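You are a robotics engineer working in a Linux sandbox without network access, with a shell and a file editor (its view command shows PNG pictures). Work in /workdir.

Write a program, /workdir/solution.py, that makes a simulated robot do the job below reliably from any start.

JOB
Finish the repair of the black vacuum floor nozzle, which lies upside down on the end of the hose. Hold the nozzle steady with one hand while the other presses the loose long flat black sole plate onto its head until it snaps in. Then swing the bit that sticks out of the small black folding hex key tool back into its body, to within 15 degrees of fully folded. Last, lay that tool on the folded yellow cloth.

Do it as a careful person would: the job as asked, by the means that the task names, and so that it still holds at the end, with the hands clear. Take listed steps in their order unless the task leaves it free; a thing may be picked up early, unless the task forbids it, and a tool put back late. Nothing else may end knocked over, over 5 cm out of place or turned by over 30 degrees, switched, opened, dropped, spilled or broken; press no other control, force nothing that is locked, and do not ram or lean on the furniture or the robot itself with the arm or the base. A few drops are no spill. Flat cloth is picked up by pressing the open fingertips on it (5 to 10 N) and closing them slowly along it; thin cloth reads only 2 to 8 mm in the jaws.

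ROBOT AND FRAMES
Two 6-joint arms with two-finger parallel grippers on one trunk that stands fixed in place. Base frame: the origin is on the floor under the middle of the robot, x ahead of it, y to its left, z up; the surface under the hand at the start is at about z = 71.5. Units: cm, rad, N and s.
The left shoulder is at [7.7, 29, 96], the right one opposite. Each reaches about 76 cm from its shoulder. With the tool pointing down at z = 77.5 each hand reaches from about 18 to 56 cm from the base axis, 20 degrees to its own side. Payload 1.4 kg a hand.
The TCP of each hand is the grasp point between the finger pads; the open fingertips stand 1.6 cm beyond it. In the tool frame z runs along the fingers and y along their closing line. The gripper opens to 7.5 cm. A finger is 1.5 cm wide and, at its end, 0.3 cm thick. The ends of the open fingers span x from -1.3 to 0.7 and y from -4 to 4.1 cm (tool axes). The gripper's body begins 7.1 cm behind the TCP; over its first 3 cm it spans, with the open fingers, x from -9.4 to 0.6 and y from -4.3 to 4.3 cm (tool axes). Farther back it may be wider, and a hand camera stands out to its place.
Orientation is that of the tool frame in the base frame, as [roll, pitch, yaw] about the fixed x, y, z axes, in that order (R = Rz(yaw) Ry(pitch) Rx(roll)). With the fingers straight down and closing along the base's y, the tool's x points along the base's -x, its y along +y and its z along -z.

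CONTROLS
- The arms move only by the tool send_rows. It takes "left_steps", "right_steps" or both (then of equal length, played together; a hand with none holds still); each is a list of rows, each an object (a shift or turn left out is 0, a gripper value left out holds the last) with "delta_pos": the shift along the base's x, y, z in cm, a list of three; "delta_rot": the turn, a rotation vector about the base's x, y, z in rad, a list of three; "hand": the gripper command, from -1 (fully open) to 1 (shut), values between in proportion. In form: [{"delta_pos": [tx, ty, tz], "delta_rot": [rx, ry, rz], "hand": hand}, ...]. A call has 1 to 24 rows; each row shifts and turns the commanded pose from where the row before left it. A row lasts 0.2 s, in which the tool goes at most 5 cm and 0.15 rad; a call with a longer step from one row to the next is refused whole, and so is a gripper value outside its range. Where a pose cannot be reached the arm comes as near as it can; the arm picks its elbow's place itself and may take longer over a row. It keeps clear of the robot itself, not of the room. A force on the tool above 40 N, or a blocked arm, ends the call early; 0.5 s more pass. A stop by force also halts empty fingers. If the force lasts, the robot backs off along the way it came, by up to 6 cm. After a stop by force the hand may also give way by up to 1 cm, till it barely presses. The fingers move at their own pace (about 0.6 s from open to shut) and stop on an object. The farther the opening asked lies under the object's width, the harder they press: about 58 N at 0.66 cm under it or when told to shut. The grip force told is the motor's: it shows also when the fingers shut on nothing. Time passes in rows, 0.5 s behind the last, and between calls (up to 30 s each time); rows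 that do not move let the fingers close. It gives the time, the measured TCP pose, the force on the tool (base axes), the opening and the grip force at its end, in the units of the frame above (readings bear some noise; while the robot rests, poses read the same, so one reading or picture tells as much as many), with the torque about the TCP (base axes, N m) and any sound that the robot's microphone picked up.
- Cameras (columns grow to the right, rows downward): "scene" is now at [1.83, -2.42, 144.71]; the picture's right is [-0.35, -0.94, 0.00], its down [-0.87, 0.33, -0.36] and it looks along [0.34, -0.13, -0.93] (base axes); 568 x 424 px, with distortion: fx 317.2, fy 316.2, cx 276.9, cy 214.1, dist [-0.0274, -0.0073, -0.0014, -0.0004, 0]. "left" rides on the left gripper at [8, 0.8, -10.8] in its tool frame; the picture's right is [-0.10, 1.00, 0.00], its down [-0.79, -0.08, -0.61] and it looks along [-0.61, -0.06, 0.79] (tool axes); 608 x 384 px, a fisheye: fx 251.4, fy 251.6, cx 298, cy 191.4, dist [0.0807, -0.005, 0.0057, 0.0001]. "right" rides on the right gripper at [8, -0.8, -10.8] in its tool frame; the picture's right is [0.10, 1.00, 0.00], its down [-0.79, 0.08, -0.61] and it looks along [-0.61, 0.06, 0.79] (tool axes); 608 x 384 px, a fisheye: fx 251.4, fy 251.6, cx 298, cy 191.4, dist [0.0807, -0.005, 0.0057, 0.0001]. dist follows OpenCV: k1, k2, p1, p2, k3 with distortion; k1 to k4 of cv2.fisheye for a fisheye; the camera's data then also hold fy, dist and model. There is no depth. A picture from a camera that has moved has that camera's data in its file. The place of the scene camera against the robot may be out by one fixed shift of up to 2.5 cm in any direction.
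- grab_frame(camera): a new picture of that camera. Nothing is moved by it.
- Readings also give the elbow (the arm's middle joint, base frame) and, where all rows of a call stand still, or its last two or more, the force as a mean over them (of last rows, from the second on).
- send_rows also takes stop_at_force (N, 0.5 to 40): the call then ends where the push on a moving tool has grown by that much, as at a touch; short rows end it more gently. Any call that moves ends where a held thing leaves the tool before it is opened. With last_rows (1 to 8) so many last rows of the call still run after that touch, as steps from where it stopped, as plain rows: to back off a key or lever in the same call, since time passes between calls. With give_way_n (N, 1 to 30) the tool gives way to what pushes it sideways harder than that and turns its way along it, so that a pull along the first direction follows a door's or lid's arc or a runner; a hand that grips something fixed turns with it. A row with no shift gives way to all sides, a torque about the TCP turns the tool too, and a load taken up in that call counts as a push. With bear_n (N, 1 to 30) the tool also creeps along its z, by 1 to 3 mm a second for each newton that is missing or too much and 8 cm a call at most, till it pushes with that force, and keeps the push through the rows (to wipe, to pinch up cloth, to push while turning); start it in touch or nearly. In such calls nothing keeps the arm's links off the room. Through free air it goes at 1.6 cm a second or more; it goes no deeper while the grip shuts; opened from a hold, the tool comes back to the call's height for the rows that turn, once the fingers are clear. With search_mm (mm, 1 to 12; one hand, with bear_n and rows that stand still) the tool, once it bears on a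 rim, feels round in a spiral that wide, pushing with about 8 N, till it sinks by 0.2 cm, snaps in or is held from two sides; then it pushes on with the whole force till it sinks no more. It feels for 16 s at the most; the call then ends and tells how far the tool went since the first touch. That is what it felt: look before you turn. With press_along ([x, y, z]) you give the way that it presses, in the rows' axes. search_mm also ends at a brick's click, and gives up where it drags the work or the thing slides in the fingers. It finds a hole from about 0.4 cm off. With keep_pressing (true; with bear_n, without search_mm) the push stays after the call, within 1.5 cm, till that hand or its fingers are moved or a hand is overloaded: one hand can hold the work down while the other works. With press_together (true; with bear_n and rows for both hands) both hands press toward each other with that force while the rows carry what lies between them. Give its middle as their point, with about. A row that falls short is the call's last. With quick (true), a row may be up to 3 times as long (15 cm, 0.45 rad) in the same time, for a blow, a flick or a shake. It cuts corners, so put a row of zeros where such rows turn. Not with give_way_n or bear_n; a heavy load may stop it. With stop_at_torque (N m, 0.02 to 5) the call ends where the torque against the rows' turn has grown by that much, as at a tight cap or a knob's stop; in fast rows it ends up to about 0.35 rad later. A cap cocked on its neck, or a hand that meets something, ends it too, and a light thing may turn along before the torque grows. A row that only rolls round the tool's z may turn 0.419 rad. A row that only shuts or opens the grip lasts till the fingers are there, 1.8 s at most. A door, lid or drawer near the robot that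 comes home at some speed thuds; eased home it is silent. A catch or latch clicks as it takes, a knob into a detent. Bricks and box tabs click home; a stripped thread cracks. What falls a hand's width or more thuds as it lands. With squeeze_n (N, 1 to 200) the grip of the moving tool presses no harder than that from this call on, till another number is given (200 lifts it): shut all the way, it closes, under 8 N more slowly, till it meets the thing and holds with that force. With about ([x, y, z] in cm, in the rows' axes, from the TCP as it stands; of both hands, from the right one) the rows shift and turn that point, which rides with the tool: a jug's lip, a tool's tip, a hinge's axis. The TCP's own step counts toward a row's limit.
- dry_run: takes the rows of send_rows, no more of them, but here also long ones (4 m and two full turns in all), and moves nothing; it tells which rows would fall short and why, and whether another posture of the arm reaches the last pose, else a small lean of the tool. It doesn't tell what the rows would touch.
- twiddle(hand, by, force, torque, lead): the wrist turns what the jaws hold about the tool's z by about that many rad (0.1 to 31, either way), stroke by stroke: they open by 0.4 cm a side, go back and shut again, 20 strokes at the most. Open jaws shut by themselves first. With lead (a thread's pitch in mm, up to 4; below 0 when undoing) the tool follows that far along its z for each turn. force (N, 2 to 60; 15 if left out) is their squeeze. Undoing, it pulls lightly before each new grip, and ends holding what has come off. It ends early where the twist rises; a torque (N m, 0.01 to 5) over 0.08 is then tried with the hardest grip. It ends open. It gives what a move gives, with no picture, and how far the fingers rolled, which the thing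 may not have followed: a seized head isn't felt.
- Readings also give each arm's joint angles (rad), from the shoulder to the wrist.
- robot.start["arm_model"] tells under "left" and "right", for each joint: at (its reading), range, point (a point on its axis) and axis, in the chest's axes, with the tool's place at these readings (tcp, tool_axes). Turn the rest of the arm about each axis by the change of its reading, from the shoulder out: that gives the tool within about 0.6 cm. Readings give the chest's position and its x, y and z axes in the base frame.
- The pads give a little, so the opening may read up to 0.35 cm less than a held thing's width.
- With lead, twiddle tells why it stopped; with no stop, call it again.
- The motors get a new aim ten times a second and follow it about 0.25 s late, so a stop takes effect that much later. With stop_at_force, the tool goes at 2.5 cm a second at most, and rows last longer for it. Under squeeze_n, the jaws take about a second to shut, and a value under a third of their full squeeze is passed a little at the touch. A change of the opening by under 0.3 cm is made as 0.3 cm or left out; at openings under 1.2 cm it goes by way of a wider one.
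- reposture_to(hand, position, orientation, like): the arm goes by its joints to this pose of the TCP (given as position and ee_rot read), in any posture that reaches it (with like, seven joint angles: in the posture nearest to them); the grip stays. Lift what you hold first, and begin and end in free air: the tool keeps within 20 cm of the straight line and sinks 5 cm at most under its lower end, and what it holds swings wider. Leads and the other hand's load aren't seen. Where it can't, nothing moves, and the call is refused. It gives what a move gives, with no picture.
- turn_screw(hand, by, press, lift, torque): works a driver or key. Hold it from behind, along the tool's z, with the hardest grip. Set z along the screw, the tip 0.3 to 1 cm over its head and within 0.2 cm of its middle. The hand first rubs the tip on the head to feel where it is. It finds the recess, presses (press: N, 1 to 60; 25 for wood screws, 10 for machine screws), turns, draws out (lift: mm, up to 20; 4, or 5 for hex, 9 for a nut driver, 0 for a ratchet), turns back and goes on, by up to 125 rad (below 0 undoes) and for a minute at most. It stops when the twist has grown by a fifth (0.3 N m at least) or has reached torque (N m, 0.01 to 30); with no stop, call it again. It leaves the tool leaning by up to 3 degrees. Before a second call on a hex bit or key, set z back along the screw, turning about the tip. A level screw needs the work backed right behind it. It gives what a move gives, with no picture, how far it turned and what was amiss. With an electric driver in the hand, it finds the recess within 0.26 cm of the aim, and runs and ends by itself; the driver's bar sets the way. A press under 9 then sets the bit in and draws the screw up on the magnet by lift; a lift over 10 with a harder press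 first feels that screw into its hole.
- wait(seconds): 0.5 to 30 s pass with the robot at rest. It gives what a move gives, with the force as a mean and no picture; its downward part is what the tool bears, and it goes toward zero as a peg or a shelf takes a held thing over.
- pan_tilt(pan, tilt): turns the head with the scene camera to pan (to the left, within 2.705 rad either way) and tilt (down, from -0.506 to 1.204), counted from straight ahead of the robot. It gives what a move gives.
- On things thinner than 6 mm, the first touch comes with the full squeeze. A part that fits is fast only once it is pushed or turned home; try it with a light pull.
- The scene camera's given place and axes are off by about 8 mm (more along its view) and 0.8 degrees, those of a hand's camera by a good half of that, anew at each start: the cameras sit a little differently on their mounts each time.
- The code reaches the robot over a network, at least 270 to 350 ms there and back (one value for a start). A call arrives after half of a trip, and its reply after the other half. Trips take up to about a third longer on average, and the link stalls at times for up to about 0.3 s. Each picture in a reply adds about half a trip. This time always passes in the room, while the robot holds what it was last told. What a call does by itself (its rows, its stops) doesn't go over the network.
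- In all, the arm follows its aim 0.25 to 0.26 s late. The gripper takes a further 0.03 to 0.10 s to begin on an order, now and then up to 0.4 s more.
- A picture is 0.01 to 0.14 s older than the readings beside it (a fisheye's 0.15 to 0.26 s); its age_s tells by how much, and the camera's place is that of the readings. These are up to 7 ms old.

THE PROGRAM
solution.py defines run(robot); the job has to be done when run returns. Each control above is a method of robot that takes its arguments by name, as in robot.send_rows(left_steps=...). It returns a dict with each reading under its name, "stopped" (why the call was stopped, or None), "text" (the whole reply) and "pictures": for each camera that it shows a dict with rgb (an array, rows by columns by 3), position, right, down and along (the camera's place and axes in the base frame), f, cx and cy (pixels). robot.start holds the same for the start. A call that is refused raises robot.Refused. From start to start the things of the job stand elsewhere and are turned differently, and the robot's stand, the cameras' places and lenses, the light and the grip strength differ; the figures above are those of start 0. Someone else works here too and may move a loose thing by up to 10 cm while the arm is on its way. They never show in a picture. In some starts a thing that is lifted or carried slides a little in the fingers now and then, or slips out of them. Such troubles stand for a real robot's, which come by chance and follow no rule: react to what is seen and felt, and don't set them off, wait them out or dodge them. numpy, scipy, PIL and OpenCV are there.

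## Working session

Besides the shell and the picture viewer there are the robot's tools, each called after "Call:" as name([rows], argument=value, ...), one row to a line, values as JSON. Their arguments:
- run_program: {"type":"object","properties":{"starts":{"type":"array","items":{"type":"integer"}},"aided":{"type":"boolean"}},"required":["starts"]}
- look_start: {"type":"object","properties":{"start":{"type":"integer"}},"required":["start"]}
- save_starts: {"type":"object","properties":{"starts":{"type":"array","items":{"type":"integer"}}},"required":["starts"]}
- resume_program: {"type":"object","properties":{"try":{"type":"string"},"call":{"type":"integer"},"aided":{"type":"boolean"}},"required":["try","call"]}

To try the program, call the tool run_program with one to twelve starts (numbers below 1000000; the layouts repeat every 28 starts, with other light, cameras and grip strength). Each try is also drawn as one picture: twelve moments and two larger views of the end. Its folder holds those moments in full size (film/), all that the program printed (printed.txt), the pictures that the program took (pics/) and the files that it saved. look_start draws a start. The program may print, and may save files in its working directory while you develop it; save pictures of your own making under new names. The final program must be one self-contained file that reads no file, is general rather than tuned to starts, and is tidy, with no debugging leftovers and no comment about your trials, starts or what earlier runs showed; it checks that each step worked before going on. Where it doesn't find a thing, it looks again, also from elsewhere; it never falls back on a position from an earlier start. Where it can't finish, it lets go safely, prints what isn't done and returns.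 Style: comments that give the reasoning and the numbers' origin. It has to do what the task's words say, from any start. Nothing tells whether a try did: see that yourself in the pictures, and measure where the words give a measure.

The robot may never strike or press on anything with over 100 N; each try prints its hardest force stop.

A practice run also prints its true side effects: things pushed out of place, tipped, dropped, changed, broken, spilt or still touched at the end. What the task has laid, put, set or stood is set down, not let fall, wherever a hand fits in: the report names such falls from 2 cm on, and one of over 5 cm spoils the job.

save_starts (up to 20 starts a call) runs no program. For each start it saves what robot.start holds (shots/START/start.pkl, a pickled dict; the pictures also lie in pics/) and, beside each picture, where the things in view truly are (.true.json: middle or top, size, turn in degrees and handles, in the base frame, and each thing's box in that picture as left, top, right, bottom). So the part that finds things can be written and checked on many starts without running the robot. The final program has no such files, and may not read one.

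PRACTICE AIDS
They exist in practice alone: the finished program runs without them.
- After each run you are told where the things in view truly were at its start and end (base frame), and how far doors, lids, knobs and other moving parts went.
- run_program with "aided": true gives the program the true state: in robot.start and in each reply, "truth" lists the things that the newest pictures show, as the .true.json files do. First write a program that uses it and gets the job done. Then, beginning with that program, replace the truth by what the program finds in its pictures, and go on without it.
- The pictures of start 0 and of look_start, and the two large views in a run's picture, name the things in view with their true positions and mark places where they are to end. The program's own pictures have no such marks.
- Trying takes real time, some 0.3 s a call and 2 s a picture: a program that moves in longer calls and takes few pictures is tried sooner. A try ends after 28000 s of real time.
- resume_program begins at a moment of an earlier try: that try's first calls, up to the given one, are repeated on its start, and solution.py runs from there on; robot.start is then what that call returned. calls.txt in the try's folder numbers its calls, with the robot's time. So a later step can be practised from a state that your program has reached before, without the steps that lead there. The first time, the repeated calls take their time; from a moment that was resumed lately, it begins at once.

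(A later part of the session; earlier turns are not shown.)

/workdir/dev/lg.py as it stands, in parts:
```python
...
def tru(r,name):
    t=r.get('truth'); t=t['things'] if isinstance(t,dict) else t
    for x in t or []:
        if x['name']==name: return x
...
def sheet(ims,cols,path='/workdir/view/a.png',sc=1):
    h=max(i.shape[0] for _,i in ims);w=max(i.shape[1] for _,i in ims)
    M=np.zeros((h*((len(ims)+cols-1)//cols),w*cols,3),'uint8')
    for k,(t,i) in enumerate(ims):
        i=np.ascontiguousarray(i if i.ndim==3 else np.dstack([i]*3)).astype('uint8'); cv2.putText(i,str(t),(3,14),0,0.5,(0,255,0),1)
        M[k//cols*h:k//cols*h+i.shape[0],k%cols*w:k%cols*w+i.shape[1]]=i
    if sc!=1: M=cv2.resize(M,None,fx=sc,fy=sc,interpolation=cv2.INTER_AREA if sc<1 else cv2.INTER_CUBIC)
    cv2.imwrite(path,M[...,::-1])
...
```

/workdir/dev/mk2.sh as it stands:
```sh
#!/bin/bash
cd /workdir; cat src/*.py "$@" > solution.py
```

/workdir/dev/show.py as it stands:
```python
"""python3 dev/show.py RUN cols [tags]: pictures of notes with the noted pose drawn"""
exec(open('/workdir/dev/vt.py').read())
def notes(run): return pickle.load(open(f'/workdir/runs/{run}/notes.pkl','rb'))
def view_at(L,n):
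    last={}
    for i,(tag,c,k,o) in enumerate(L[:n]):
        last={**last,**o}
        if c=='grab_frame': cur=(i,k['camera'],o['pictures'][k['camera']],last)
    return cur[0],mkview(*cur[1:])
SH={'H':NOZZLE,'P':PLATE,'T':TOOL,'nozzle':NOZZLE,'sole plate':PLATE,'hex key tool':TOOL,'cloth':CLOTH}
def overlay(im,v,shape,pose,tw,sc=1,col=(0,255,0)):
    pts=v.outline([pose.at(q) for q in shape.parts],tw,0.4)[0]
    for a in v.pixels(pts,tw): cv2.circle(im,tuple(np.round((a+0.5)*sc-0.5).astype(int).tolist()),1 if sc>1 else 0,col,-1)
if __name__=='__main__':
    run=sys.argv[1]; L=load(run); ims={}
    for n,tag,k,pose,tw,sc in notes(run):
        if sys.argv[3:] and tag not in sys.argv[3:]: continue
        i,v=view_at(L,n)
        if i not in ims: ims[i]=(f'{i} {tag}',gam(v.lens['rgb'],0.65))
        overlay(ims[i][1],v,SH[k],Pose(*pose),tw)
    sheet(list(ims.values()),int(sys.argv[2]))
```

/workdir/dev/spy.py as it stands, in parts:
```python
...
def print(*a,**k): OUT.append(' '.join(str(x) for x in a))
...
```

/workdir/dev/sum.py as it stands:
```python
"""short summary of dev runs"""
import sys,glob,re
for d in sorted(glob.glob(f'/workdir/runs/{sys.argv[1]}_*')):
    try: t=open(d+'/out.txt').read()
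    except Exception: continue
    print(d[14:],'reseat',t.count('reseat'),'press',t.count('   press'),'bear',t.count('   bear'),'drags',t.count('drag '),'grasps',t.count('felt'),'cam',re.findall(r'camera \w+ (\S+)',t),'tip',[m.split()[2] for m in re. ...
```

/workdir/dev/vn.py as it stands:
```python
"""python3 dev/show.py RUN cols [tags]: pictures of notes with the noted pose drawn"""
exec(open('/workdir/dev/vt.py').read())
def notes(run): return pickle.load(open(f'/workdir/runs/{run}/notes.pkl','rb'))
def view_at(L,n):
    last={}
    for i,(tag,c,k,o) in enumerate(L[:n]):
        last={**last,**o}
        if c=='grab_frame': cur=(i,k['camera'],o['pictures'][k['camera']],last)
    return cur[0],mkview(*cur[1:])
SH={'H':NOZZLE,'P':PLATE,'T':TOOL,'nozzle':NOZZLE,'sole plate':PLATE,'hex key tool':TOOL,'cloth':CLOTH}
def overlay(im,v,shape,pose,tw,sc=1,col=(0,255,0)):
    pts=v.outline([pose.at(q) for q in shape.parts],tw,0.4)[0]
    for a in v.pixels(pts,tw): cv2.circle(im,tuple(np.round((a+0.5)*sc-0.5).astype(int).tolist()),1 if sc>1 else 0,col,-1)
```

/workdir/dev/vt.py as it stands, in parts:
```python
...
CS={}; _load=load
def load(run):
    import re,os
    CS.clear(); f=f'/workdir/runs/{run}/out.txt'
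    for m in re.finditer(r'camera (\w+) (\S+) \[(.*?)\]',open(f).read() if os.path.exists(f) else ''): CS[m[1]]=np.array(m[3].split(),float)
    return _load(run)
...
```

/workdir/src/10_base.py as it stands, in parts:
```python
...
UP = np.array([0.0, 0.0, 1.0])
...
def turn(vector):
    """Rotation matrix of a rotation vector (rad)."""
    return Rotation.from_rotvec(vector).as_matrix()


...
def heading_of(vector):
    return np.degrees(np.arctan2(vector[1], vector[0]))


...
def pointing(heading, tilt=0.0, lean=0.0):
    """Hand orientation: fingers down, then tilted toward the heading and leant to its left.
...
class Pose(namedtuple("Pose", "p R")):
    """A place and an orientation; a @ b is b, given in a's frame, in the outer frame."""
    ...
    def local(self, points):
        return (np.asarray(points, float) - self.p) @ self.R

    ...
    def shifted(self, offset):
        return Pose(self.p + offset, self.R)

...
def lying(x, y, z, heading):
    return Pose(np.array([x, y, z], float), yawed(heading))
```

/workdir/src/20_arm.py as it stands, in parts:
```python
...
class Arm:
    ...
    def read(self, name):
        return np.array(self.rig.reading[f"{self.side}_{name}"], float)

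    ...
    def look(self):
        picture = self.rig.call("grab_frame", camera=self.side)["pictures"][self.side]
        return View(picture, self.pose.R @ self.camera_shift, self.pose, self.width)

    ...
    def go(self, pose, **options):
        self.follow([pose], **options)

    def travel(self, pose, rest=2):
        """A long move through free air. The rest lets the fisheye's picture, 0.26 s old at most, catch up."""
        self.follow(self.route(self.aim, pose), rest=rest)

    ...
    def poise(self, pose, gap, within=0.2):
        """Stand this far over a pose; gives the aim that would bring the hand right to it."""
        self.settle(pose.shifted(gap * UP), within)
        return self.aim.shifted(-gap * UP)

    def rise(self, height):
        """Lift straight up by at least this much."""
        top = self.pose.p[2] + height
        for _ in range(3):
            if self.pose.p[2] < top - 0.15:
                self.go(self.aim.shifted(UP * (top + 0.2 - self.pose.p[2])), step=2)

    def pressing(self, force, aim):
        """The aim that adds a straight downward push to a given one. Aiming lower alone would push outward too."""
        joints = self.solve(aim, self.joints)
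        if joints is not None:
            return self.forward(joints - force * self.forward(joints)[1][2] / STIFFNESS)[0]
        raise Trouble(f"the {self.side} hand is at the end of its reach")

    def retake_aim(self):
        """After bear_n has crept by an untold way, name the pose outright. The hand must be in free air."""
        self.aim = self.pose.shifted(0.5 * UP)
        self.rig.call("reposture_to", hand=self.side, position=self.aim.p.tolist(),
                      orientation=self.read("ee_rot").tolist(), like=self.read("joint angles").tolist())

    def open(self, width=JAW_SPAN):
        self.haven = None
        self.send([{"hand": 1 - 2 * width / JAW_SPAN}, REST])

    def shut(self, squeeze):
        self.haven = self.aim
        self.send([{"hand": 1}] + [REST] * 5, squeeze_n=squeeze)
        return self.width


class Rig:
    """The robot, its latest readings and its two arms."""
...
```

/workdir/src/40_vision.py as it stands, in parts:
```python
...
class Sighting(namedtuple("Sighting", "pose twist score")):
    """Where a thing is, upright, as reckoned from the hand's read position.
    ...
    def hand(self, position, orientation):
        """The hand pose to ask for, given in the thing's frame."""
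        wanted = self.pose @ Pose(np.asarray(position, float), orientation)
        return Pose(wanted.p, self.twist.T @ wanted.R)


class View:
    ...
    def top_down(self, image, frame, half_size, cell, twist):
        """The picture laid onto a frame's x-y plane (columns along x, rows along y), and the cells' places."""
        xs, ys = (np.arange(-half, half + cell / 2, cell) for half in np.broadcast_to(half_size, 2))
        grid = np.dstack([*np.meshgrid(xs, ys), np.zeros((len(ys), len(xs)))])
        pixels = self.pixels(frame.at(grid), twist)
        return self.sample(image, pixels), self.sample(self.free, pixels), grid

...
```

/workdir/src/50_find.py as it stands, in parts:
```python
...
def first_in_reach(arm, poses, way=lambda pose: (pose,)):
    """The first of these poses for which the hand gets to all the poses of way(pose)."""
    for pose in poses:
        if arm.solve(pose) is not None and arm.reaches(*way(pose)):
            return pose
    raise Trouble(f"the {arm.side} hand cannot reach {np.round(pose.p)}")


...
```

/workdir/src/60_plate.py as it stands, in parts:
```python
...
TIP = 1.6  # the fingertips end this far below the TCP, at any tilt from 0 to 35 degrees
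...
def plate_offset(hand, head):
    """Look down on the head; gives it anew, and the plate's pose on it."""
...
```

```bash
cd /workdir; python3 dev/sum.py 060; cut -c1-190 runs/060_start10/out.txt | head -75
```

```text
060_start10 reseat 4 press 1 bear 1 drags 0 grasps 0 cam ['0.61', '0.61'] tip [] flat [] high 7
060_start4010 reseat 0 press 1 bear 1 drags 0 grasps 5 cam ['0.6', '0.55'] tip ['0.11'] flat ['15.3'] high 1
060_start5001 reseat 3 press 1 bear 0 drags 0 grasps 5 cam ['0.61', '0.62'] tip ['0.05'] flat ['14.4'] high 4
060_start5004 reseat 0 press 1 bear 1 drags 1 grasps 2 cam ['0.57', '0.61'] tip ['0.6'] flat ['14.7'] high 1
060_start5007 reseat 17 press 4 bear 4 drags 0 grasps 0 cam ['0.6', '0.62'] tip [] flat [] high 0
060_start5012 reseat 3 press 1 bear 0 drags 2 grasps 2 cam ['0.57', '0.59'] tip ['-0.25'] flat ['13.1'] high 1
060_start5016 reseat 0 press 1 bear 0 drags 0 grasps 3 cam ['0.61', '0.6'] tip ['0.31'] flat ['14.8'] high 1
060_start5019 reseat 7 press 1 bear 0 drags 0 grasps 2 cam ['0.6', '0.61'] tip ['0.37'] flat ['14.6'] high 1
060_start5023 reseat 0 press 1 bear 0 drags 0 grasps 2 cam ['0.6', '0.6'] tip ['0.16'] flat ['14.6'] high 1
060_start5026 reseat 0 press 1 bear 0 drags 0 grasps 3 cam ['0.6', '0.61'] tip ['-0.05'] flat ['15.4'] high 1
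camera left 0.61 [ 0.53  0.31 -0.21]
camera right 0.61 [-0.4  -0.17  0.28]
22 scene nozzle 0.92 [52.9   6.19 73.07] -55.9 tw [ 0. -0.  0.] err [-0.19 -0.83 -1.03] 0.1
24 scene sole plate 0.80 [62.29 14.52 70.28] 124.7 tw [-0.  0. -0.] err [-0.08 -0.8  -1.22] 0.7
29 neck nozzle 0.59 [53.95  7.57 73.98] -55.2 tw [-1.1 -1.2 -0.1] err [-0.74  0.81 -0.12] 0.8
38 over sole plate 0.96 [63.57 14.59 71.02] -55.1 tw [-0.2  2.9  0. ] err [ 0.57  0.3  -0.48] 0.9
38 over nozzle 0.90 [53.98  6.36 73.62] -55.2 tw [-0.2  2.9  0. ] err [ 0.58  0.07 -0.48] 0.8
grip [-6.   0.   1.6] [  0. -20.   0.]
41 bare nozzle 0.91 [53.67  6.06 74.48] -55.4 tw [-1.   2.8  0.1] err [ 0.65 -0.35  0.38] 0.6
41 bare sole plate 0.79 [62.8  14.1  71.88] -56.5 tw [-1.1  2.7  0.1] err [ 0.55 -0.62  0.38] -0.5
43 pre sole plate 0.85 [63.43 14.66 71.54] -55.1 tw [-1.3  3.1 -0.1] err [0.44 0.22 0.04] 0.9
touch [-6.05 -0.18  2.02] [-6.   0.   1.6] [-1.4  0.4  5.8]
59 held sole plate 0.88 [60.31 13.05 75.23] -55.5 tw [-1.5  2.5 -0. ] err [ 0.71 -0.11  0.33] 0.5
held [-6.27  0.01  2.07] [ -0.11 -20.58   0.27]
79 top nozzle 0.86 [53.65  5.99 74.13] -55.1 tw [-1.4  1.9  0. ] err [ 0.7  -0.41  0.03] 0.9
79 top TRUE plate in head [0.08 0.3  0.3 ] -0.0
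   marks [0.35 1.45] 0.88 [-11.65  -0.  ] 0.88
   offset [0.1 0.2] 0.1
   touch at [-14.76 -10.3   -0.43]
   press [-0.68 -0.1   2.44] [-2.6  2.1 24.6] 
   bear [-0.7   0.37 -0.61] [-0.95 -0.25  2.04] [ 0.6 -0.3 29.4] 
100 top nozzle 0.79 [53.84  6.25 74.06] -54.9 tw [-0.7  1.6  0. ] err [ 0.59 -0.12 -0.04] 1.1
100 top TRUE plate in head [-0.44  0.06 -0.2 ] -0.0
   marks [-0.6   1.15] 0.92 [-12.2  -0.3] 0.83
   offset [-0.45 -0.1 ] 0.1
   reseat
touch [-6.11  0.02  2.52] [-6.    0.05  1.6 ] [-6.5  1.2  6.3]
   missed 4.18
snapping the sole plate in: left hand out of reach, approached as far as the arm can: row 1 (row 1: the arm can't take that pose from this posture; short by 0.0 cm and 0.052 rad)
126 scene nozzle 0.88 [54.42  7.92 73.22] -56.1 tw [ 0. -0. -0.] err [-0.52  1.22 -0.88] -0.1
138 high sole plate 0.59 [37.79 -6.   71.21] 15.7 tw [-1.   0.1 -0. ] err [  2.19 -20.19  -2.69] 71.7
143 neck nozzle 0.48 [53.71  7.66 74.1 ] -55.2 tw [-1.5 -1.6 -0.2] err [-0.71  0.49 -0.  ] 0.8
snapping the sole plate in: the left hand cannot reach [ 27. -15.  86.]
161 scene nozzle 0.90 [54.04  7.9  73.55] -55.9 tw [ 0. -0. -0.] err [-0.5   0.87 -0.55] 0.1
182 neck nozzle 0.49 [53.72  7.89 74.16] -55.2 tw [-1.2 -1.7 -0.2] err [-0.67  0.6   0.06] 0.8
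195 top nozzle 0.86 [53.54  6.49 74.1 ] -54.9 tw [-0.8  1.9  0. ] err [ 0.61 -0.37 -0.  ] 1.1
195 top TRUE plate in head [-0.47 -0.16 -0.2 ] -0.0
   marks [-0.55  1.05] 0.92 [-12.1   -0.35] 0.89
   offset [-0.35 -0.2 ] -0.1
   reseat
touch [-6.07  0.13  2.52] [-6.   0.1  1.6] [ 0.1 -0.1  5.5]
   missed 4.18
snapping the sole plate in: left hand out of reach, approached as far as the arm can: row 1 (row 1: the arm can't take that pose from this posture; short by 0.0 cm and 0.052 rad)
217 scene nozzle 0.86 [53.82  8.09 73.85] -55.7 tw [ 0. -0.  0.] err [-0.56  0.76 -0.25] 0.3
229 high sole plate 0.50 [37.79 -5.24 71.3 ] 16.6 tw [-0.6 -0.  -0.1] err [  2.14 -19.79  -2.6 ] 72.6
234 neck nozzle 0.47 [53.61  8.06 74.22] -54.8 tw [-1.2 -1.7 -0.3] err [-0.65  0.57  0.12] 1.1
snapping the sole plate in: the left hand cannot reach [ 28. -14.  86.]
252 scene nozzle 0.87 [53.85  8.19 73.83] -55.6 tw [ 0. -0. -0.] err [-0.49  0.87 -0.27] 0.4
264 high sole plate 0.53 [37.3  -5.43 71.25] 16.0 tw [-0.8  0.  -0.1] err [  2.1  -20.35  -2.65] 72.0
269 neck nozzle 0.44 [53.57  8.22 74.06] -55.0 tw [-1.4 -1.5 -0.3] err [-0.67  0.66 -0.04] 1.0
snapping the sole plate in: the left hand cannot reach [ 27. -14.  85.]
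288 scene nozzle 0.86 [53.54  8.49 73.89] -55.4 tw [ 0. -0. -0.] err [-0.68  0.76 -0.21] -0.2
300 high sole plate 0.56 [37.31 -4.9  71.32] 16.5 tw [-0.6 -0.  -0.1] err [  1.63 -20.17  -2.58] 71.5
305 neck nozzle 0.48 [53.32  8.28 74.23] -54.3 tw [-1.4 -2.1 -0.5] err [-0.63  0.46  0.13] 0.9
snapping the sole plate in: the left hand cannot reach [ 27. -14.  86.]
323 scene nozzle 0.85 [53.56  8.31 73.97] -55.4 tw [ 0. -0. -0.] err [-0.52  0.68 -0.13] -0.2
335 high sole plate 0.48 [37.34 -5.12 71.28] 17.8 tw [-0.7  0.3  0.2] err [  1.82 -20.27  -2.62] 72.8
340 neck nozzle 0.48 [53.37  8.69 74.32] -52.9 tw [-0.6 -1.9  1.2] err [-0.93  0.74  0.22] 2.3
snapping the sole plate in: the left hand cannot reach [ 28. -14.  86.]
358 scene nozzle 0.86 [53.55  8.71 74.05] -55.5 tw [ 0. -0. -0.] err [-0.77  0.84 -0.05] -0.3
379 neck nozzle 0.46 [53.4   8.74 74.26] -53.3 tw [-0.7 -1.7  1. ] err [-0.88  0.73  0.16] 1.9
391 top nozzle 0.84 [53.26  7.21 74.05] -54.2 tw [-0.5  2.2  0.1] err [ 0.3  -0.26 -0.05] 1.0
391 top TRUE plate in head [-0.7  -0.13 -0.2 ] 0.2
   marks [-0.55  1.05] 0.91 [-12.1   -0.35] 0.86
   offset [-0.35 -0.2 ] -0.1
   reseat
touch [-6.37 -0.11  2.29] [-6.   0.1  1.6] [ 0.3 -0.2  4.3]
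held [-6.37  0.28  2.34] [ -2.39 -11.76   0.16]
422 top nozzle 0.89 [53.18  7.07 74.11] -54.0 tw [-1.3  2.1  0.1] err [ 0.51 -0.37  0.01] 1.2
422 top TRUE plate in head [-0.24  0.53  0.2 ] 0.2
   marks [0.15 1.65] 0.88 [-11.75   0.1 ] 0.89
   offset [0.  0.4] 0.6
   reseat
snapping the sole plate in: the left hand is held 0.8 cm off its goal
444 scene nozzle 0.91 [53.5   8.88 74.31] -55.3 tw [-0. -0. -0.] err [-0.8   0.92  0.21] -0.1
```

```bash
cd /workdir; cat > dev/rows.py <<'E'
"""python3 dev/rows.py RUN from to side"""
exec(open('/workdir/dev/vt.py').read())
L=load(sys.argv[1]); s=sys.argv[4]
for i in range(int(sys.argv[2]),int(sys.argv[3])):
    tag,n,k,o=L[i]
    if n!='send_rows' or s+'_steps' not in k: print(i,tag,n); continue
    rows=k[s+'_steps']; p=tru(o,'nozzle sole plate') if 'truth' in o else None; h=tru(o,'nozzle head') if 'truth' in o else None
    rel=''
    if p and h:
        H=lying(*h['centre'][:2],74.1,heading_of(h['axis']) if 'axis' in h else h['yaw']+79); rel=(H.local(np.array(p['centre'])-(0,0,.5)),p['tilt'],'hand',H.local(o[s+'_position']))
    print(i,tag[:22],np.sum([r.get('delta_pos',[0,0,0]) for r in rows],0),'F',np.array(o[s+'_force']),o[s+'_width'],*rel,[l[-60:] for l in o['text'].splitlines() if 'out of reach' in l] or '')
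E
python3 dev/rows.py 060_start10 66 122 left
```

```text
66 settle<poise [-0.26  0.08 -0.24] F [-4.2  1.7  0. ] 5.46 [-0.25  0.17  1.4 ] 1 hand [-5.82 -0.22  3.68] 
67 settle<poise [ 0.23 -0.12  0.28] F [-2.9  1.7  0.7] 5.46 [-0.19  0.25  1.5 ] 1 hand [-5.7  -0.15  3.75] 
68 settle<poise [ 0.1  -0.06  0.21] F [ 0.2  0.7 -0.5] 5.46 [-0.05  0.28  1.5 ] 1 hand [-5.61 -0.14  3.81] 
69 settle<let_in [ 0.04  0.01 -0.75] F [-1.3  0.   1.5] 5.46 [0.25 0.55 1.5 ] 1 hand [-5.31  0.09  3.71] 
70 settle<let_in [-0.32  0.13 -0.65] F [-3.7  1.5  1. ] 5.46 [-0.25  0.17  0.5 ] 1 hand [-5.83 -0.3   2.83] 
71 settle<let_in [ 0.3  -0.08  0.23] F [-3.3  1.8  0.6] 5.46 [-0.11  0.19  0.6 ] 1 hand [-5.69 -0.15  2.85] 
72 settle<let_in [ 0.1  -0.05  0.21] F [-4.   2.5  0. ] 5.46 [0.   0.36 0.8 ] 1 hand [-5.53 -0.07  3.05] 
73 open<let_in [0 0 0] F [-3.6  1.   0.2] 6.26 [0.08 0.3  0.3 ] 4 hand [-5.46 -0.02  3.15] 
74 rise<let_in [0.  0.  3.2] F [ 0.7  1.1 -2.4] 6.26 [0.08 0.3  0.3 ] 4 hand [-5.74 -0.22  5.09] 
75 rise<let_in [0.   0.   1.26] F [ 1.   0.6 -2.7] 6.26 [0.08 0.3  0.3 ] 4 hand [-5.56 -0.1   6.53] 
76 open<plate_offset [0 0 0] F [ 0.3 -0.7 -1.4] 6.26 [0.08 0.3  0.3 ] 4 hand [-5.55 -0.09  6.54] 
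77 may_follow<reaches dry_run
78 travel<plate_offset [-1.42  1.67 -1.97] F [-6.7  3.3  1.4] 6.26 [0.08 0.3  0.3 ] 4 hand [-7.37 -0.16  5.97] 
79 plate_offset<fit_plate grab_frame
80 may_follow<reaches dry_run
81 shut<press_plate [0 0 0] F [-6.3  2.5  1.3] 0.0 [0.08 0.3  0.3 ] 4 hand [-7.42 -0.25  5.9 ] 
82 travel<press_plate [ 4.23 -6.25 -0.35] F [-1.9  2.   2.1] 0.0 [0.08 0.3  0.3 ] 4 hand [0.15 0.04 5.76] 
83 settle<poise [-0.36 -0.3  -2.63] F [ 7.7 -2.9  1.4] 0.0 [0.08 0.3  0.3 ] 4 hand [ 0.34 -0.37  3.47] 
84 settle<poise [-0.12  0.09 -0.34] F [ 6.3 -2.1  3.8] 0.0 [0.08 0.3  0.3 ] 4 hand [ 0.32 -0.35  3.45] 
85 settle<poise [-0.13  0.06 -0.32] F [ 2.3 -0.8  5.3] 0.0 [0.08 0.3  0.3 ] 4 hand [ 0.3  -0.35  3.42] 
86 settle<poise [-0.12  0.04 -0.29] F [ 4.2 -1.8  5.7] 0.0 [0.08 0.3  0.3 ] 4 hand [ 0.31 -0.36  3.41] 
87 settle<poise [-0.07  0.06 -0.16] F [0.9 0.  6.5] 0.0 [0.08 0.3  0.3 ] 4 hand [ 0.28 -0.33  3.35] 
88 settle<poise [-0.02  0.02  0.01] F [-5.8  2.4  5.6] 0.0 [0.08 0.3  0.3 ] 4 hand [ 0.26 -0.32  3.34] 
89 settle<poise [-0.02  0.    0.01] F [-3.8  1.9  4.9] 0.0 [0.08 0.3  0.3 ] 4 hand [ 0.29 -0.36  3.34] 
90 press_plate<fit_plate [-6.15  3.26 -7.98] F [-2.6  2.1 24.6] 0.0 [0.08 0.3  0.2 ] 7 hand [ 0.02 -0.52  2.47] 
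91 press_plate<fit_plate [0 0 0] F [ 0.6 -0.3 29.4] 0.0 [0.08 0.3  0.2 ] 7 hand [-0.25 -0.68  2.07] 
92 press_plate<fit_plate [ 6.15 -3.26  7.38] F [-7.1  3.9  9.1] 0.0 [0.08 0.3  0.3 ] 4 hand [ 0.08 -0.39  3.22] 
93 rise<press_plate [0.  0.  3.2] F [ 0.9 -0.4  0.7] 0.0 [-0.36  0.   -0.2 ] 0 hand [-1.55 -1.43  2.99] 
94 rise<press_plate [0.   0.   3.43] F [ 8.1 -1.7 -2.5] 0.0 [-0.44  0.06 -0.2 ] 0 hand [-2.31 -2.01  5.06] 
95 rise<press_plate [0.   0.   1.36] F [ 0.5 -0.5 -2.5] 0.0 [-0.44  0.06 -0.2 ] 0 hand [-2.37 -1.96  6.22] 
96 retake_aim<press_plate reposture_to
97 open<plate_offset [0 0 0] F [ 1.1 -0.7 -0.5] 6.3 [-0.44  0.06 -0.2 ] 0 hand [-2.49 -2.01  6.42] 
98 may_follow<reaches dry_run
99 travel<plate_offset [-1.58  4.88 -1.69] F [-4.6  0.6  0. ] 6.3 [-0.44  0.06 -0.2 ] 0 hand [-7.09 -0.79  5.41] 
100 plate_offset<fit_plate grab_frame
101 may_follow<reaches dry_run
102 open<reseat_plate [0 0 0] F [-3.7  1.4  0.2] 6.3 [-0.44  0.06 -0.2 ] 0 hand [-7.09 -0.79  5.41] 
103 travel<reseat_plate [ 1.01 -1.06 -0.98] F [ 7.8 -3.7 -1.3] 6.3 [-0.44  0.06 -0.2 ] 0 hand [-5.9  -0.4   3.53] 
104 settle<poise [ 0.11  0.02 -0.67] F [ 1.7 -1.6 -1.6] 6.3 [-0.44  0.06 -0.2 ] 0 hand [-5.93 -0.34  3.01] 
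105 settle<poise [ 0.08 -0.04 -0.15] F [ 4.1 -2.2 -1.5] 6.3 [-0.44  0.06 -0.2 ] 0 hand [-5.92 -0.29  2.71] 
106 settle<poise [ 0.03 -0.06  0.15] F [-1.4 -0.2 -1.7] 6.3 [-0.44  0.06 -0.2 ] 0 hand [-6.   -0.38  2.72] 
107 settle<poise [ 0.15 -0.07  0.14] F [ 1.3 -1.6 -1.2] 6.3 [-0.44  0.06 -0.2 ] 0 hand [-5.67 -0.16  3.3 ] 
108 settle<poise [-0.22  0.08 -0.44] F [ 2.7 -1.5  0.5] 6.3 [-0.44  0.06 -0.2 ] 0 hand [-5.65 -0.19  3.02] 
109 settle<poise [-0.2   0.11 -0.16] F [ 3.8 -1.3 -1.5] 6.3 [-0.44  0.06 -0.2 ] 0 hand [-5.85 -0.45  2.95] 
110 settle<poise [ 0.13  0.09 -0.09] F [-5.1  0.7  0.8] 6.3 [-0.44  0.06 -0.2 ] 0 hand [-5.87 -0.26  3.06] 
111 grip_plate<reseat_plat [-1.1   0.49 -2.44] F [-6.5  1.2  6.3] 6.28 [-0.44  0.06 -0.2 ] 0 hand [-5.96 -0.33  2.48] 
112 shut<grip_plate [0 0 0] F [-2.1 -0.1  4.9] 4.18 [-0.42 -0.08 -0.1 ] 1 hand [-5.86  0.13  2.43] 
113 put_back<reseat_plate [0. 0. 0.] F [-2.   0.5  6.1] 4.18 [-0.42 -0.08 -0.1 ] 1 hand [-5.86  0.13  2.43] 
114 open<put_back [0 0 0] F [ 3.7 -1.8  1.3] 5.16 [-0.47 -0.16 -0.2 ] 0 hand [-5.89  0.03  2.62] [' that pose from this posture; short by 0.0 cm and 0.052 rad)']
115 rise<park [0.   0.   5.98] F [-0.4 -0.7 -2.7] 5.18 [-0.47 -0.16 -0.2 ] 0 hand [-7.55 -0.89  5.38] 
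116 rise<park [0.   0.   3.22] F [-0.6  0.4 -1.5] 5.18 [-0.47 -0.16 -0.2 ] 0 hand [-7.45 -0.81  8.69] 
117 retake_aim<park reposture_to
118 travel<park [-20.86  29.48  12.71] F [5.4 2.1 1.8] 5.18 [-0.47 -0.16 -0.2 ] 0 hand [-43.48  -1.38  21.74] 
119 put_back<park send_rows
120 open<put_back send_rows
121 rise<park send_rows
```

```bash
cd /workdir; grep -E "TRUE plate|offset|reseat|missed|snapping|touch \[|held \[|slipped|press|bear|slid" runs/060_start5007/out.txt | cut -c1-130 | head -90
```

```text
touch [-6.23 -0.05  1.98] [-6.   0.   1.6] [-5.2  1.4  4.8]
snapping the sole plate in: stopped in row 3 (left hand): the held thing left the tool; the commanded pose is now the measured one
touch [-6.51 -0.44  1.94] [-6.   0.   1.6] [-11.4   4.8   5.8]
held [-6.69  0.03  2.04] [ -0.54 -19.98  -0.2 ]
132 top TRUE plate in head [-0.3   0.09 -0.2 ] -0.8
   offset [-0.2  -0.05] -0.6
   reseat
touch [-6.13 -0.1   2.2 ] [-6.    0.03  1.6 ] [-7.4  5.1  6.6]
held [-6.18 -0.01  1.89] [ -3.36 -11.08   0.44]
161 top TRUE plate in head [ 1.    0.04 -0.2 ] -0.8
   offset [ 1.15 -0.  ] -0.6
   reseat
touch [-6.12 -0.06  2.46] [-6.   0.   1.6] [-4.2  2.1  3.8]
   missed 0.0
181 top TRUE plate in head [ 1.02 -0.1  -0.2 ] 0.2
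   offset [ 1.   -0.15] 0.1
   reseat
touch [-6.34 -0.3   1.82] [-6.    0.08  1.6 ] [ 5.4 -3.3  3.2]
   missed 5.8
   press [-1.13 -0.51  1.99] [ 0.2  0.4 20.7] 
   bear [-0.71  0.46 -0.53] [-1.43 -0.71  1.76] [-0.3 -1.3 24.7] 
215 top TRUE plate in head [ 0.39 -0.15 -0.2 ] 0.2
   offset [ 0.25 -0.15] 0.1
   press [-0.97 -0.39  2.12] [ 0.9 -0.6 18.4] 
227 !! ['press_plate', 'fit_plate'] None stopped in row 15 (left hand): the arm was blocked; the commanded pose is now the measure
   bear [-0.71  0.46 -0.53] [-0.57 -0.11  2.86] [0.3 1.1 1.3] 
235 top TRUE plate in head [ 0.44 -0.06 -0.2 ] 0.2
   offset [ 0.4 -0.1] 0.1
   reseat
touch [-6.13 -0.11  2.05] [-6.    0.05  1.6 ] [-2.4  0.7  6.2]
held [-6.08  0.04  1.91] [ -3.23 -11.75   0.39]
268 top TRUE plate in head [0.23 0.33 0.2 ] 0.2
   offset [0.5  0.25] 0.1
   reseat
touch [-6.35 -0.27  2.03] [-6.   -0.12  1.6 ] [-0.6  1.4  7.6]
held [-6.36 -0.2   1.99] [ -3.23 -11.13   0.39]
297 top TRUE plate in head [-0.36  0.01 -0.2 ] -0.6
   offset [-0.2 -0.1] -0.3
   reseat
touch [-6.45 -0.1   1.85] [-6.    0.05  1.6 ] [ 0.4 -0.2  5.1]
311 !! ['rise', 'reseat_plate'] None stopped in row 2 (left hand): the held thing left the tool; the commanded pose is now the mea
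snapping the sole plate in: stopped in row 2 (left hand): the held thing left the tool; the commanded pose is now the measured one
357 top TRUE plate in head [-1.68  0.24 -0.2 ] -0.1
   offset [-0.45  0.05] 0.1
   reseat
touch [-6.04 -0.12  2.34] [-6.   -0.02  1.6 ] [ 1.1 -0.8  7.8]
   missed 4.18
snapping the sole plate in: left hand out of reach, approached as far as the arm can: row 1 (row 1: the arm can't take that pose f
412 top TRUE plate in head [-2.36 -0.01 -0.2 ] -0.1
   offset [-1.9 -0.2] -0.1
   reseat
touch [-6.18  0.05  2.5 ] [-6.   0.1  1.6] [-1.4 -0.5  4.2]
   missed 4.21
427 top TRUE plate in head [-2.34 -0.12 -0.2 ] 0.1
   offset [-1.9 -0.2] 0.1
   reseat
touch [-6.21 -0.05  2.24] [-6.   0.1  1.6] [-2.2  0.7  5.3]
held [-6.27  0.01  1.98] [ -3.13 -11.15   0.42]
456 top TRUE plate in head [-0.52  0.14 -0.2 ] 1.1
   offset [-0.25 -0.  ] 0.6
   reseat
touch [-6.21 -0.13  1.98] [-6.   0.   1.6] [ 2.3 -1.2  6.6]
held [-6.19 -0.02  1.98] [ -2.93 -11.45   0.5 ]
snapping the sole plate in: stopped in row 2 (left hand): the held thing left the tool; the commanded pose is now the measured one
514 top TRUE plate in head [-1.76 -0.68  0.2 ] 1.1
   offset [-1.2  -0.75] 0.1
   reseat
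touch [-6.03  0.27  2.27] [-6.    0.38  1.6 ] [ 4.4 -1.6  5.2]
   missed 4.21
533 top TRUE plate in head [-1.9 -1.2  0.3] 3.1
   offset [-1.35 -0.95] 0.1
   reseat
touch [-6.6   0.05  0.63] [-6.    0.48  1.6 ] [-2.9  2.   2.8]
   missed 4.36
548 top TRUE plate in head [-2.09 -1.42  0.3 ] 4.7
   offset [-2.7 -1. ] -5.7
   reseat
touch [-6.29  0.27  1.47] [-6.   0.5  1.6] [-1.7 -0.5  2. ]
   missed 0.0
   press [-3.02 -1.35  0.24] [-0.7  0.9 14. ] 
   bear [-0.65  0.41 -0.64] [-3.47 -1.7  -0.05] [ 1.1 -0.2 24.8] 
581 top TRUE plate in head [-2.17 -1.36  0.3 ] 3.7
   offset [-3. -1.] -5.7
   reseat
touch [-6.62  0.24  1.58] [-6.   0.5  1.6] [-2.9  0.4  1.2]
   missed 0.0
595 top TRUE plate in head [-2.17 -1.36  0.3 ] 3.7
   offset [-2.95 -0.95] -5.7
   reseat
touch [-6.38  0.2   1.51] [-6.    0.48  1.6 ] [ 0.1 -0.3  1.1]
```

```bash
cd /workdir; cat > dev/letin.py <<'E'
exec(open('/workdir/dev/vt.py').read())
def relp(o):
    p=tru(o,'nozzle sole plate') if 'truth' in o else None; h=tru(o,'nozzle head') if 'truth' in o else None
    if p and h and 'axis' in h:
        H=lying(*h['centre'][:2],74.1,heading_of(h['axis'])); return H.local(np.array(p['centre'])-(0,0,.5)),p['tilt']
R=[]
for d in sorted(glob.glob('/workdir/runs/0[2-9]*')):
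    run=d.split('/')[-1]
    if run[:3]<sys.argv[1]: continue
    try: L=load(run)
    except Exception: continue
    for i,(tag,c,k,o) in enumerate(L):
        if tag.startswith(('open<let_in','open<place_plate','open<reseat')) and L[i-1][3].get('left_width',9)<5.7 and 'left_steps' in k:
            a,b=relp(L[i-1][3]),relp(L[i+1][3])
            first=not any('reseat' in x[0] for x in L[max(0,i-45):i])
            if a and b: R.append((a,b,first,run))
for a,b,f,run in sorted(R,key=lambda r:r[0][0][1]): print(a[0],a[1],'->',b[0],b[1],'first' if f else 'RE',run)
E
python3 dev/letin.py 033
```

```text
[-0.14 -0.39  0.5 ] 0 -> [-0.14 -0.39  0.2 ] 7 first 036_start1013
[ 0.14 -0.33  0.6 ] 0 -> [ 0.14 -0.33  0.2 ] 7 first 035_start7
[ 0.28 -0.31  0.6 ] 0 -> [ 0.33 -0.22  0.2 ] 7 first 041_start15
[-0.08 -0.31  0.5 ] 5 -> [-0.14 -0.39  0.2 ] 7 RE 058_start4001
[ 0.19 -0.25  0.7 ] 0 -> [ 0.19 -0.25  0.2 ] 7 first 058_start4003
[ 0.33 -0.22  0.7 ] 1 -> [0. 0. 0.] 0 first 041_start3001
[-0.03 -0.22  0.5 ] 1 -> [-0.03 -0.22  0.2 ] 7 first 040_start2013
[ 0.11 -0.19  0.7 ] 0 -> [-0.03 -0.22  0.3 ] 4 first 036_start1015
[ 0.11 -0.19  0.5 ] 0 -> [ 0.11 -0.19  0.3 ] 4 first 035_start12
[ 0.25 -0.17  0.5 ] 0 -> [ 0.25 -0.17  0.2 ] 7 first 058_start4001
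[-0.11 -0.17  0.6 ] 0 -> [-0.19 -0.11  0.3 ] 4 first 033_start27
[-0.11 -0.16  0.7 ] 0 -> [-0.11 -0.16  0.3 ] 4 first 036_start1019
[ 0.16 -0.11  0.5 ] 0 -> [ 0.16 -0.11  0.  ] 0 first 036_start1020
[ 0.17 -0.11  0.6 ] 0 -> [0. 0. 0.] 0 first 040_start18
[ 0.17 -0.11  0.5 ] 0 -> [-0.03  0.14  0.  ] 0 first 040_start24
[-0.05 -0.09  0.6 ] 1 -> [0. 0. 0.] 0 first 033_start3
[-0.05 -0.08  0.2 ] 0 -> [0.05 0.08 0.  ] 0 RE 058_start4003
[-0.06 -0.08  0.7 ] 1 -> [-0.03  0.14  0.  ] 0 first 036_start1024
[-0.06 -0.08  0.5 ] 1 -> [0.06 0.08 0.  ] 0 first 058_start4010
[-0.06 -0.08  0.6 ] 0 -> [0. 0. 0.] 0 first 060_start5023
[-0.42 -0.07  0.4 ] 1 -> [-0.36  0.01 -0.2 ] 0 RE 060_start5007
[ 0.08 -0.06  1.  ] 1 -> [0.06 0.08 0.  ] 0 first 036_start17
[ 0.08 -0.06  0.6 ] 0 -> [0.06 0.08 0.  ] 0 first 041_start25
[ 0.08 -0.06  0.9 ] 7 -> [0. 0. 0.] 1 RE 041_start15
[ 0.08 -0.06  0.9 ] 8 -> [0. 0. 0.] 0 RE 058_start4001
[-0.28 -0.05  0.5 ] 1 -> [-0.28 -0.05  0.  ] 0 first 033_start16
[-0.28 -0.05  0.6 ] 1 -> [-0.28 -0.05  0.  ] 0 first 036_start1018
[-0.28 -0.05  0.5 ] 2 -> [-0.28 -0.05 -0.2 ] 0 first 033_start6
[-0.2  -0.04  0.7 ] 1 -> [-0.22  0.06  0.  ] 0 first 060_start5012
[-0.14 -0.03  0.8 ] 4 -> [0.05 0.08 0.  ] 0 RE 060_start5019
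[ 0.22 -0.03  0.7 ] 0 -> [0.14 0.03 0.  ] 0 first 058_start4013
[-0.14 -0.03  1.  ] 1 -> [-0.03  0.14  0.  ] 0 first 035_start17
[-0.14 -0.03  0.4 ] 3 -> [-0.19 -0.11  0.  ] 0 first 041_start3002
[0.  0.  0.5] 0 -> [-0.03  0.14  0.  ] 0 first 033_start9
[0.  0.  0.5] 1 -> [-0.08  0.06  0.  ] 0 first 040_start26
[0.  0.  0.7] 0 -> [0. 0. 0.] 0 first 058_start4017
[-0.22  0.03  0.6 ] 4 -> [-0.22  0.03  0.  ] 0 first 035_start6
[0.14 0.03 0.8 ] 1 -> [0. 0. 0.] 0 first 041_start2013
[0.14 0.03 0.6 ] 1 -> [-0.08  0.06  0.  ] 0 first 058_start4022
[0.14 0.03 0.5 ] 0 -> [0.06 0.08 0.  ] 0 first 058_start4006
[-0.22  0.03  0.6 ] 1 -> [-0.08  0.06  0.  ] 0 first 033_start1
[-0.09  0.05  0.5 ] 2 -> [-0.09  0.05  0.  ] 0 first 040_start13
[-0.08  0.05  0.5 ] 0 -> [0.05 0.08 0.  ] 0 first 044_start3003
[-0.08  0.06  0.6 ] 1 -> [0. 0. 0.] 0 first 060_start4010
[-0.08  0.06  0.7 ] 0 -> [0.06 0.08 0.  ] 0 first 048_start25
[-0.08  0.06  0.5 ] 2 -> [0.06 0.08 0.  ] 0 first 036_start1010
[-0.31  0.07  0.8 ] 3 -> [-0.31  0.07 -0.2 ] 0 RE 060_start5019
[-0.12  0.08  0.8 ] 1 -> [0. 0. 0.] 0 first 035_start8
[0.06 0.08 0.1 ] 1 -> [0.06 0.08 0.  ] 0 RE 040_start2013
[0.06 0.08 0.8 ] 1 -> [-0.08  0.06  0.  ] 0 first 035_start4
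[0.06 0.08 0.4 ] 2 -> [-0.03  0.14  0.  ] 0 first 060_start5026
[0.06 0.08 0.6 ] 0 -> [0. 0. 0.] 0 first 060_start5004
[0.06 0.08 0.7 ] 1 -> [-0.03  0.14  0.  ] 0 first 040_start19
[0.06 0.08 0.4 ] 1 -> [-0.08  0.06  0.  ] 0 first 041_start20
[0.06 0.08 0.5 ] 1 -> [-0.03  0.14  0.  ] 0 first 058_start4020
[-0.3   0.09  0.5 ] 1 -> [-0.3   0.09 -0.2 ] 0 first 060_start5007
[-0.02  0.1   0.8 ] 1 -> [-0.02  0.1   0.  ] 0 first 041_start3004
[0.19 0.11 1.1 ] 2 -> [-1.25  0.12 -0.2 ] 0 first 060_start5001
[0.03 0.22 0.5 ] 1 -> [0. 0. 0.] 0 first 060_start5016
[-0.19  0.25  0.6 ] 2 -> [-0.03  0.14  0.  ] 0 first 041_start3003
[-0.09  0.27  0.7 ] 1 -> [0. 0. 0.] 0 first 048_start13
[0.09 0.3  0.5 ] 0 -> [ 1.    0.04 -0.2 ] 0 RE 060_start5007
[0.   0.36 0.8 ] 1 -> [0.08 0.3  0.3 ] 4 first 060_start10
[0.15 0.39 0.5 ] 0 -> [0.23 0.33 0.2 ] 7 RE 060_start5007
[0.32 0.51 0.4 ] 1 -> [0.23 0.56 0.2 ] 7 RE 060_start5019
[0.11 0.53 0.5 ] 0 -> [0.11 0.53 0.2 ] 7 RE 060_start5012
[-0.22  0.54  0.6 ] 3 -> [-0.58  0.06 -0.1 ] 1 RE 060_start5007
[-0.1   0.56  0.4 ] 1 -> [-0.24  0.53  0.2 ] 7 RE 060_start10
```

```bash
cd /workdir; cat > /tmp/p1.py <<'E'
exec(open('/workdir/dev/vn.py').read())
run='060_start10'; L=load(run); N=notes(run); ims=[]
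for n,tag,k,pose,tw,sc in N:
    if tag in('pre','held') or (tag=='top' and n<105):
        i,v=view_at(L,n)
        if tag=='top':
            im=v.top_down(np.asarray(v.lens['rgb'],np.float32),Pose(*pose).shifted(0.9*UP)@lying(-5,0,0,0),(9,4.5),0.03,tw)[0][::-1]
            ims.append((f'{i} {tag}',gam(im.clip(0,255),0.5)))
        else: ims.append((f'{i} {tag}',gam(cv2.resize(v.lens['rgb'][20:320,200:400],None,fx=2,fy=2,interpolation=cv2.INTER_CUBIC).transpose(1,0,2)[50:350],0.5)))
    if len(ims)==4: break
sheet(ims,2)
E
python3 /tmp/p1.py
```

```text
(no output)
```

View /workdir/view/a.png

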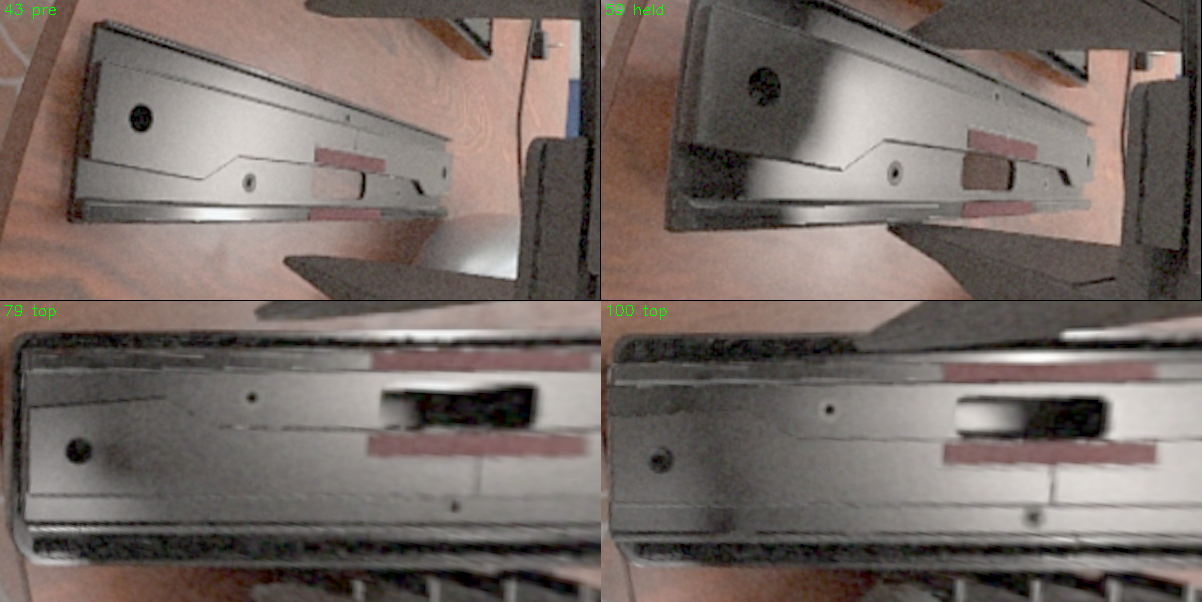

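```bash
cd /workdir; cat > dev/mkres.py <<'E'
"""python3 dev/mkres.py RUN call -> dev/res.py with the head sighting and camera shifts at that call"""
exec(open('/workdir/dev/vn.py').read())
run,call=sys.argv[1],int(sys.argv[2]); L=load(run)
n=[x for x in notes(run) if x[2]=='nozzle' and x[1] in('top','bare') and x[0]<=call+1][-1]
open('/workdir/dev/res.py','w').write(f'''
def resumed(robot):
    rig=Rig(robot)
    rig.left.camera_shift=np.array({CS['left'].tolist()}); rig.right.camera_shift=np.array({CS['right'].tolist()})
    head=Sighting(Pose(np.array({n[3][0].tolist()}),np.array({n[3][1].tolist()})),np.array({n[4].tolist()}),1)
    rig.left.twist=head.twist; rig.left.retake_aim(); rig.right.haven=rig.right.aim
    return rig,head
''')
print([ (i,L[i][0],L[i][1]) for i in range(call-1,call+2)])
E
python3 dev/mkres.py 060_start10 100; sed -n 98,103p runs/060_start10/calls.txt | cut -c1-120
cat > dev/r7.py <<'E'

def dev_run(robot):
    rig,head=resumed(robot); hand=rig.left
    def state(tag):
        hand.look(); rel(tag); print('     tilt',TRUTH['nozzle sole plate']['tilt'],'width',hand.width,'hand',head.pose.local(hand.pose.p),hand.read('force'))
    for name,along,yc,opening,lean in (('band',-6,-0.6,3.4,0),('rear+groove',-6,-1.0,4.2,0),('hole',-1.5,-1.0,4.2,0),('band mid',-1.5,-0.6,3.4,0),('edges',-6,0,6.15,0),('edges -3',-6,0,6.15,-3)):
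        print('=====',name)
        try:
            head,offset=plate_offset(hand,head)
            plate=head._replace(pose=head.pose@offset)
            pose=first_in_reach(hand,(plate.hand((along,yc,TIP+0.5),turn([np.radians(lean),0,0])@pointing(0,t)) for t in (12,20,28,34)))
            hand.open(opening); hand.travel(pose.shifted(2.5*UP),rest=0)
            touching=hand.poise(pose,0.9,within=0.12)
            hand.go(hand.pressing(5,touching),step=1); state('landed')
            hand.shut(50); state('shut')
            try:
                hand.rise(1.5); state('lifted')
                hand.go(touching,step=1); state('down')
            except Trouble as t: print('   ',t)
            with suppress(Trouble): hand.open(hand.width+0.7)
            hand.rise(3); hand.retake_aim()
        except Trouble as t: print('   TROUBLE',t); hand.rise(3); hand.retake_aim()
E
dev/mk2.sh dev/spy.py dev/res.py dev/r7.py
```

```text
[(99, 'travel<plate_offset', 'send_rows'), (100, 'plate_offset<fit_plate', 'grab_frame'), (101, 'may_follow<reaches', 'dry_run')]
98 152.5 s dry_run
99 154.3 s send_rows
100 154.7 s grab_frame
101 155.3 s dry_run
102 156.7 s send_rows
103 158.2 s send_rows
```

Call:
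resume_program(try="060_start10", call=100, aided=true)

```text
start 10: the program ran to its end; ended at 365 s after 163 calls; force stops 0; side effects: floor nozzle is still touched; sole plate is still touched; nozzle head is still touched; picture: runs/061_start10/film.png
truly, at the start (base frame, cm): vacuum floor nozzle middle [45.2, 2.1, 73.5], turned 105.0 degrees; nozzle head middle [53.7, 6.5, 72.8], turned to 0.0 degrees (shut -14.0, open 14.0); fold-out cross-head bit middle [59.4, -19.1, 72.5], turned to 178.0 degrees (shut 0.0, open 180.0); folding hex key tool middle [58.9, -13.8, 72.6], turned -172.0 degrees; folded cleaning cloth middle [39.6, -24.0, 72.5], turned -135.0 degrees; vacuum hose handle middle [30.8, -9.4, 73.4], turned 105.0 degrees; near nozzle wheel middle [46.4, 6.9, 74.4], turned to 0.0 degrees (shut 0.0, open 360.0); plastic chip middle [15.2, -22.7, 71.6], turned -165.0 degrees; steel parts dish middle [44.2, -40.7, 72.3], turned -131.0 degrees; far nozzle wheel middle [51.4, -0.5, 74.4], turned to 0.0 degrees (shut 0.0, open 360.0); nozzle sole plate middle [63.0, 14.9, 72.0], turned -135.0 degrees
truly, at the end (base frame, cm): vacuum floor nozzle middle [45.0, 3.0, 73.7], turned 105.0 degrees; nozzle head middle [53.5, 7.4, 74.4], turned to 14.0 degrees (shut -14.0, open 14.0); fold-out cross-head bit middle [59.4, -19.1, 72.5], turned to 178.0 degrees (shut 0.0, open 180.0); folding hex key tool middle [58.9, -13.8, 72.6], turned -172.0 degrees; folded cleaning cloth middle [39.6, -24.0, 72.5], turned -135.0 degrees; nozzle sole plate middle [52.4, 7.9, 76.1], turned -134.0 degrees; near nozzle wheel middle [46.2, 7.8, 74.7], turned to 0.0 degrees (shut 0.0, open 360.0); far nozzle wheel middle [51.2, 0.4, 74.6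], turned to 0.0 degrees (shut 0.0, open 360.0); plastic chip middle [29.4, -1.3, 71.6], turned -165.0 degrees; vacuum hose handle middle [30.8, -8.8, 73.4], turned 106.0 degrees; five millimetre hex key middle [58.9, -11.7, 72.7], turned to 0.0 degrees (shut 0.0, open 180.0); hand vacuum dust cup middle [75.1, 10.9, 76.8], turned -140.0 degrees; clear-handled screwdriver middle [76.3, 17.2, 72.0], turned -144.0 degrees; dust cup release button middle [78.7, 2.6, 82.6], slid to -0.0 (shut 0.0, open 0.3); grit crumb middle [57.8, -27.0, 71.7], turned 153.0 degrees; grit crumb middle [55.8, -28.4, 71.8], turned 16.0 degrees
truly, parts that move: nozzle head turns from -14 (shut) to 14 (open) degrees: 0 at the start, -4.3 to 14 on the way, 14 at the end; fold-out cross-head bit turns from 0 (shut) to 180 (open) degrees: 178 at the start, 178 to 178 on the way, 178 at the end; near nozzle wheel turns from 0 (shut) to 360 (open) degrees: 0 at the start, 0 to 0 on the way, 0 at the end; far nozzle wheel turns from 0 (shut) to 360 (open) degrees: 0 at the start, 0 to 0 on the way, 0 at the end; hand vacuum switch turns from -11 (shut) to 11 (open) degrees: -11 at the start, -11 to -11 on the way, -11 at the end; fan speed knob turns from 0 (shut) to 100 (open) degrees: 0 at the start, 0 to 0 on the way, 0 at the end; six millimetre hex key turns from 0 (shut) to 180 (open) degrees: 0 at the start, 0 to 0 on the way, 0 at the end; dust cup release button slides from 0 (shut) to 3 (open) mm: -0 at the start, -0 to -0 on the way, -0 at the end
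```

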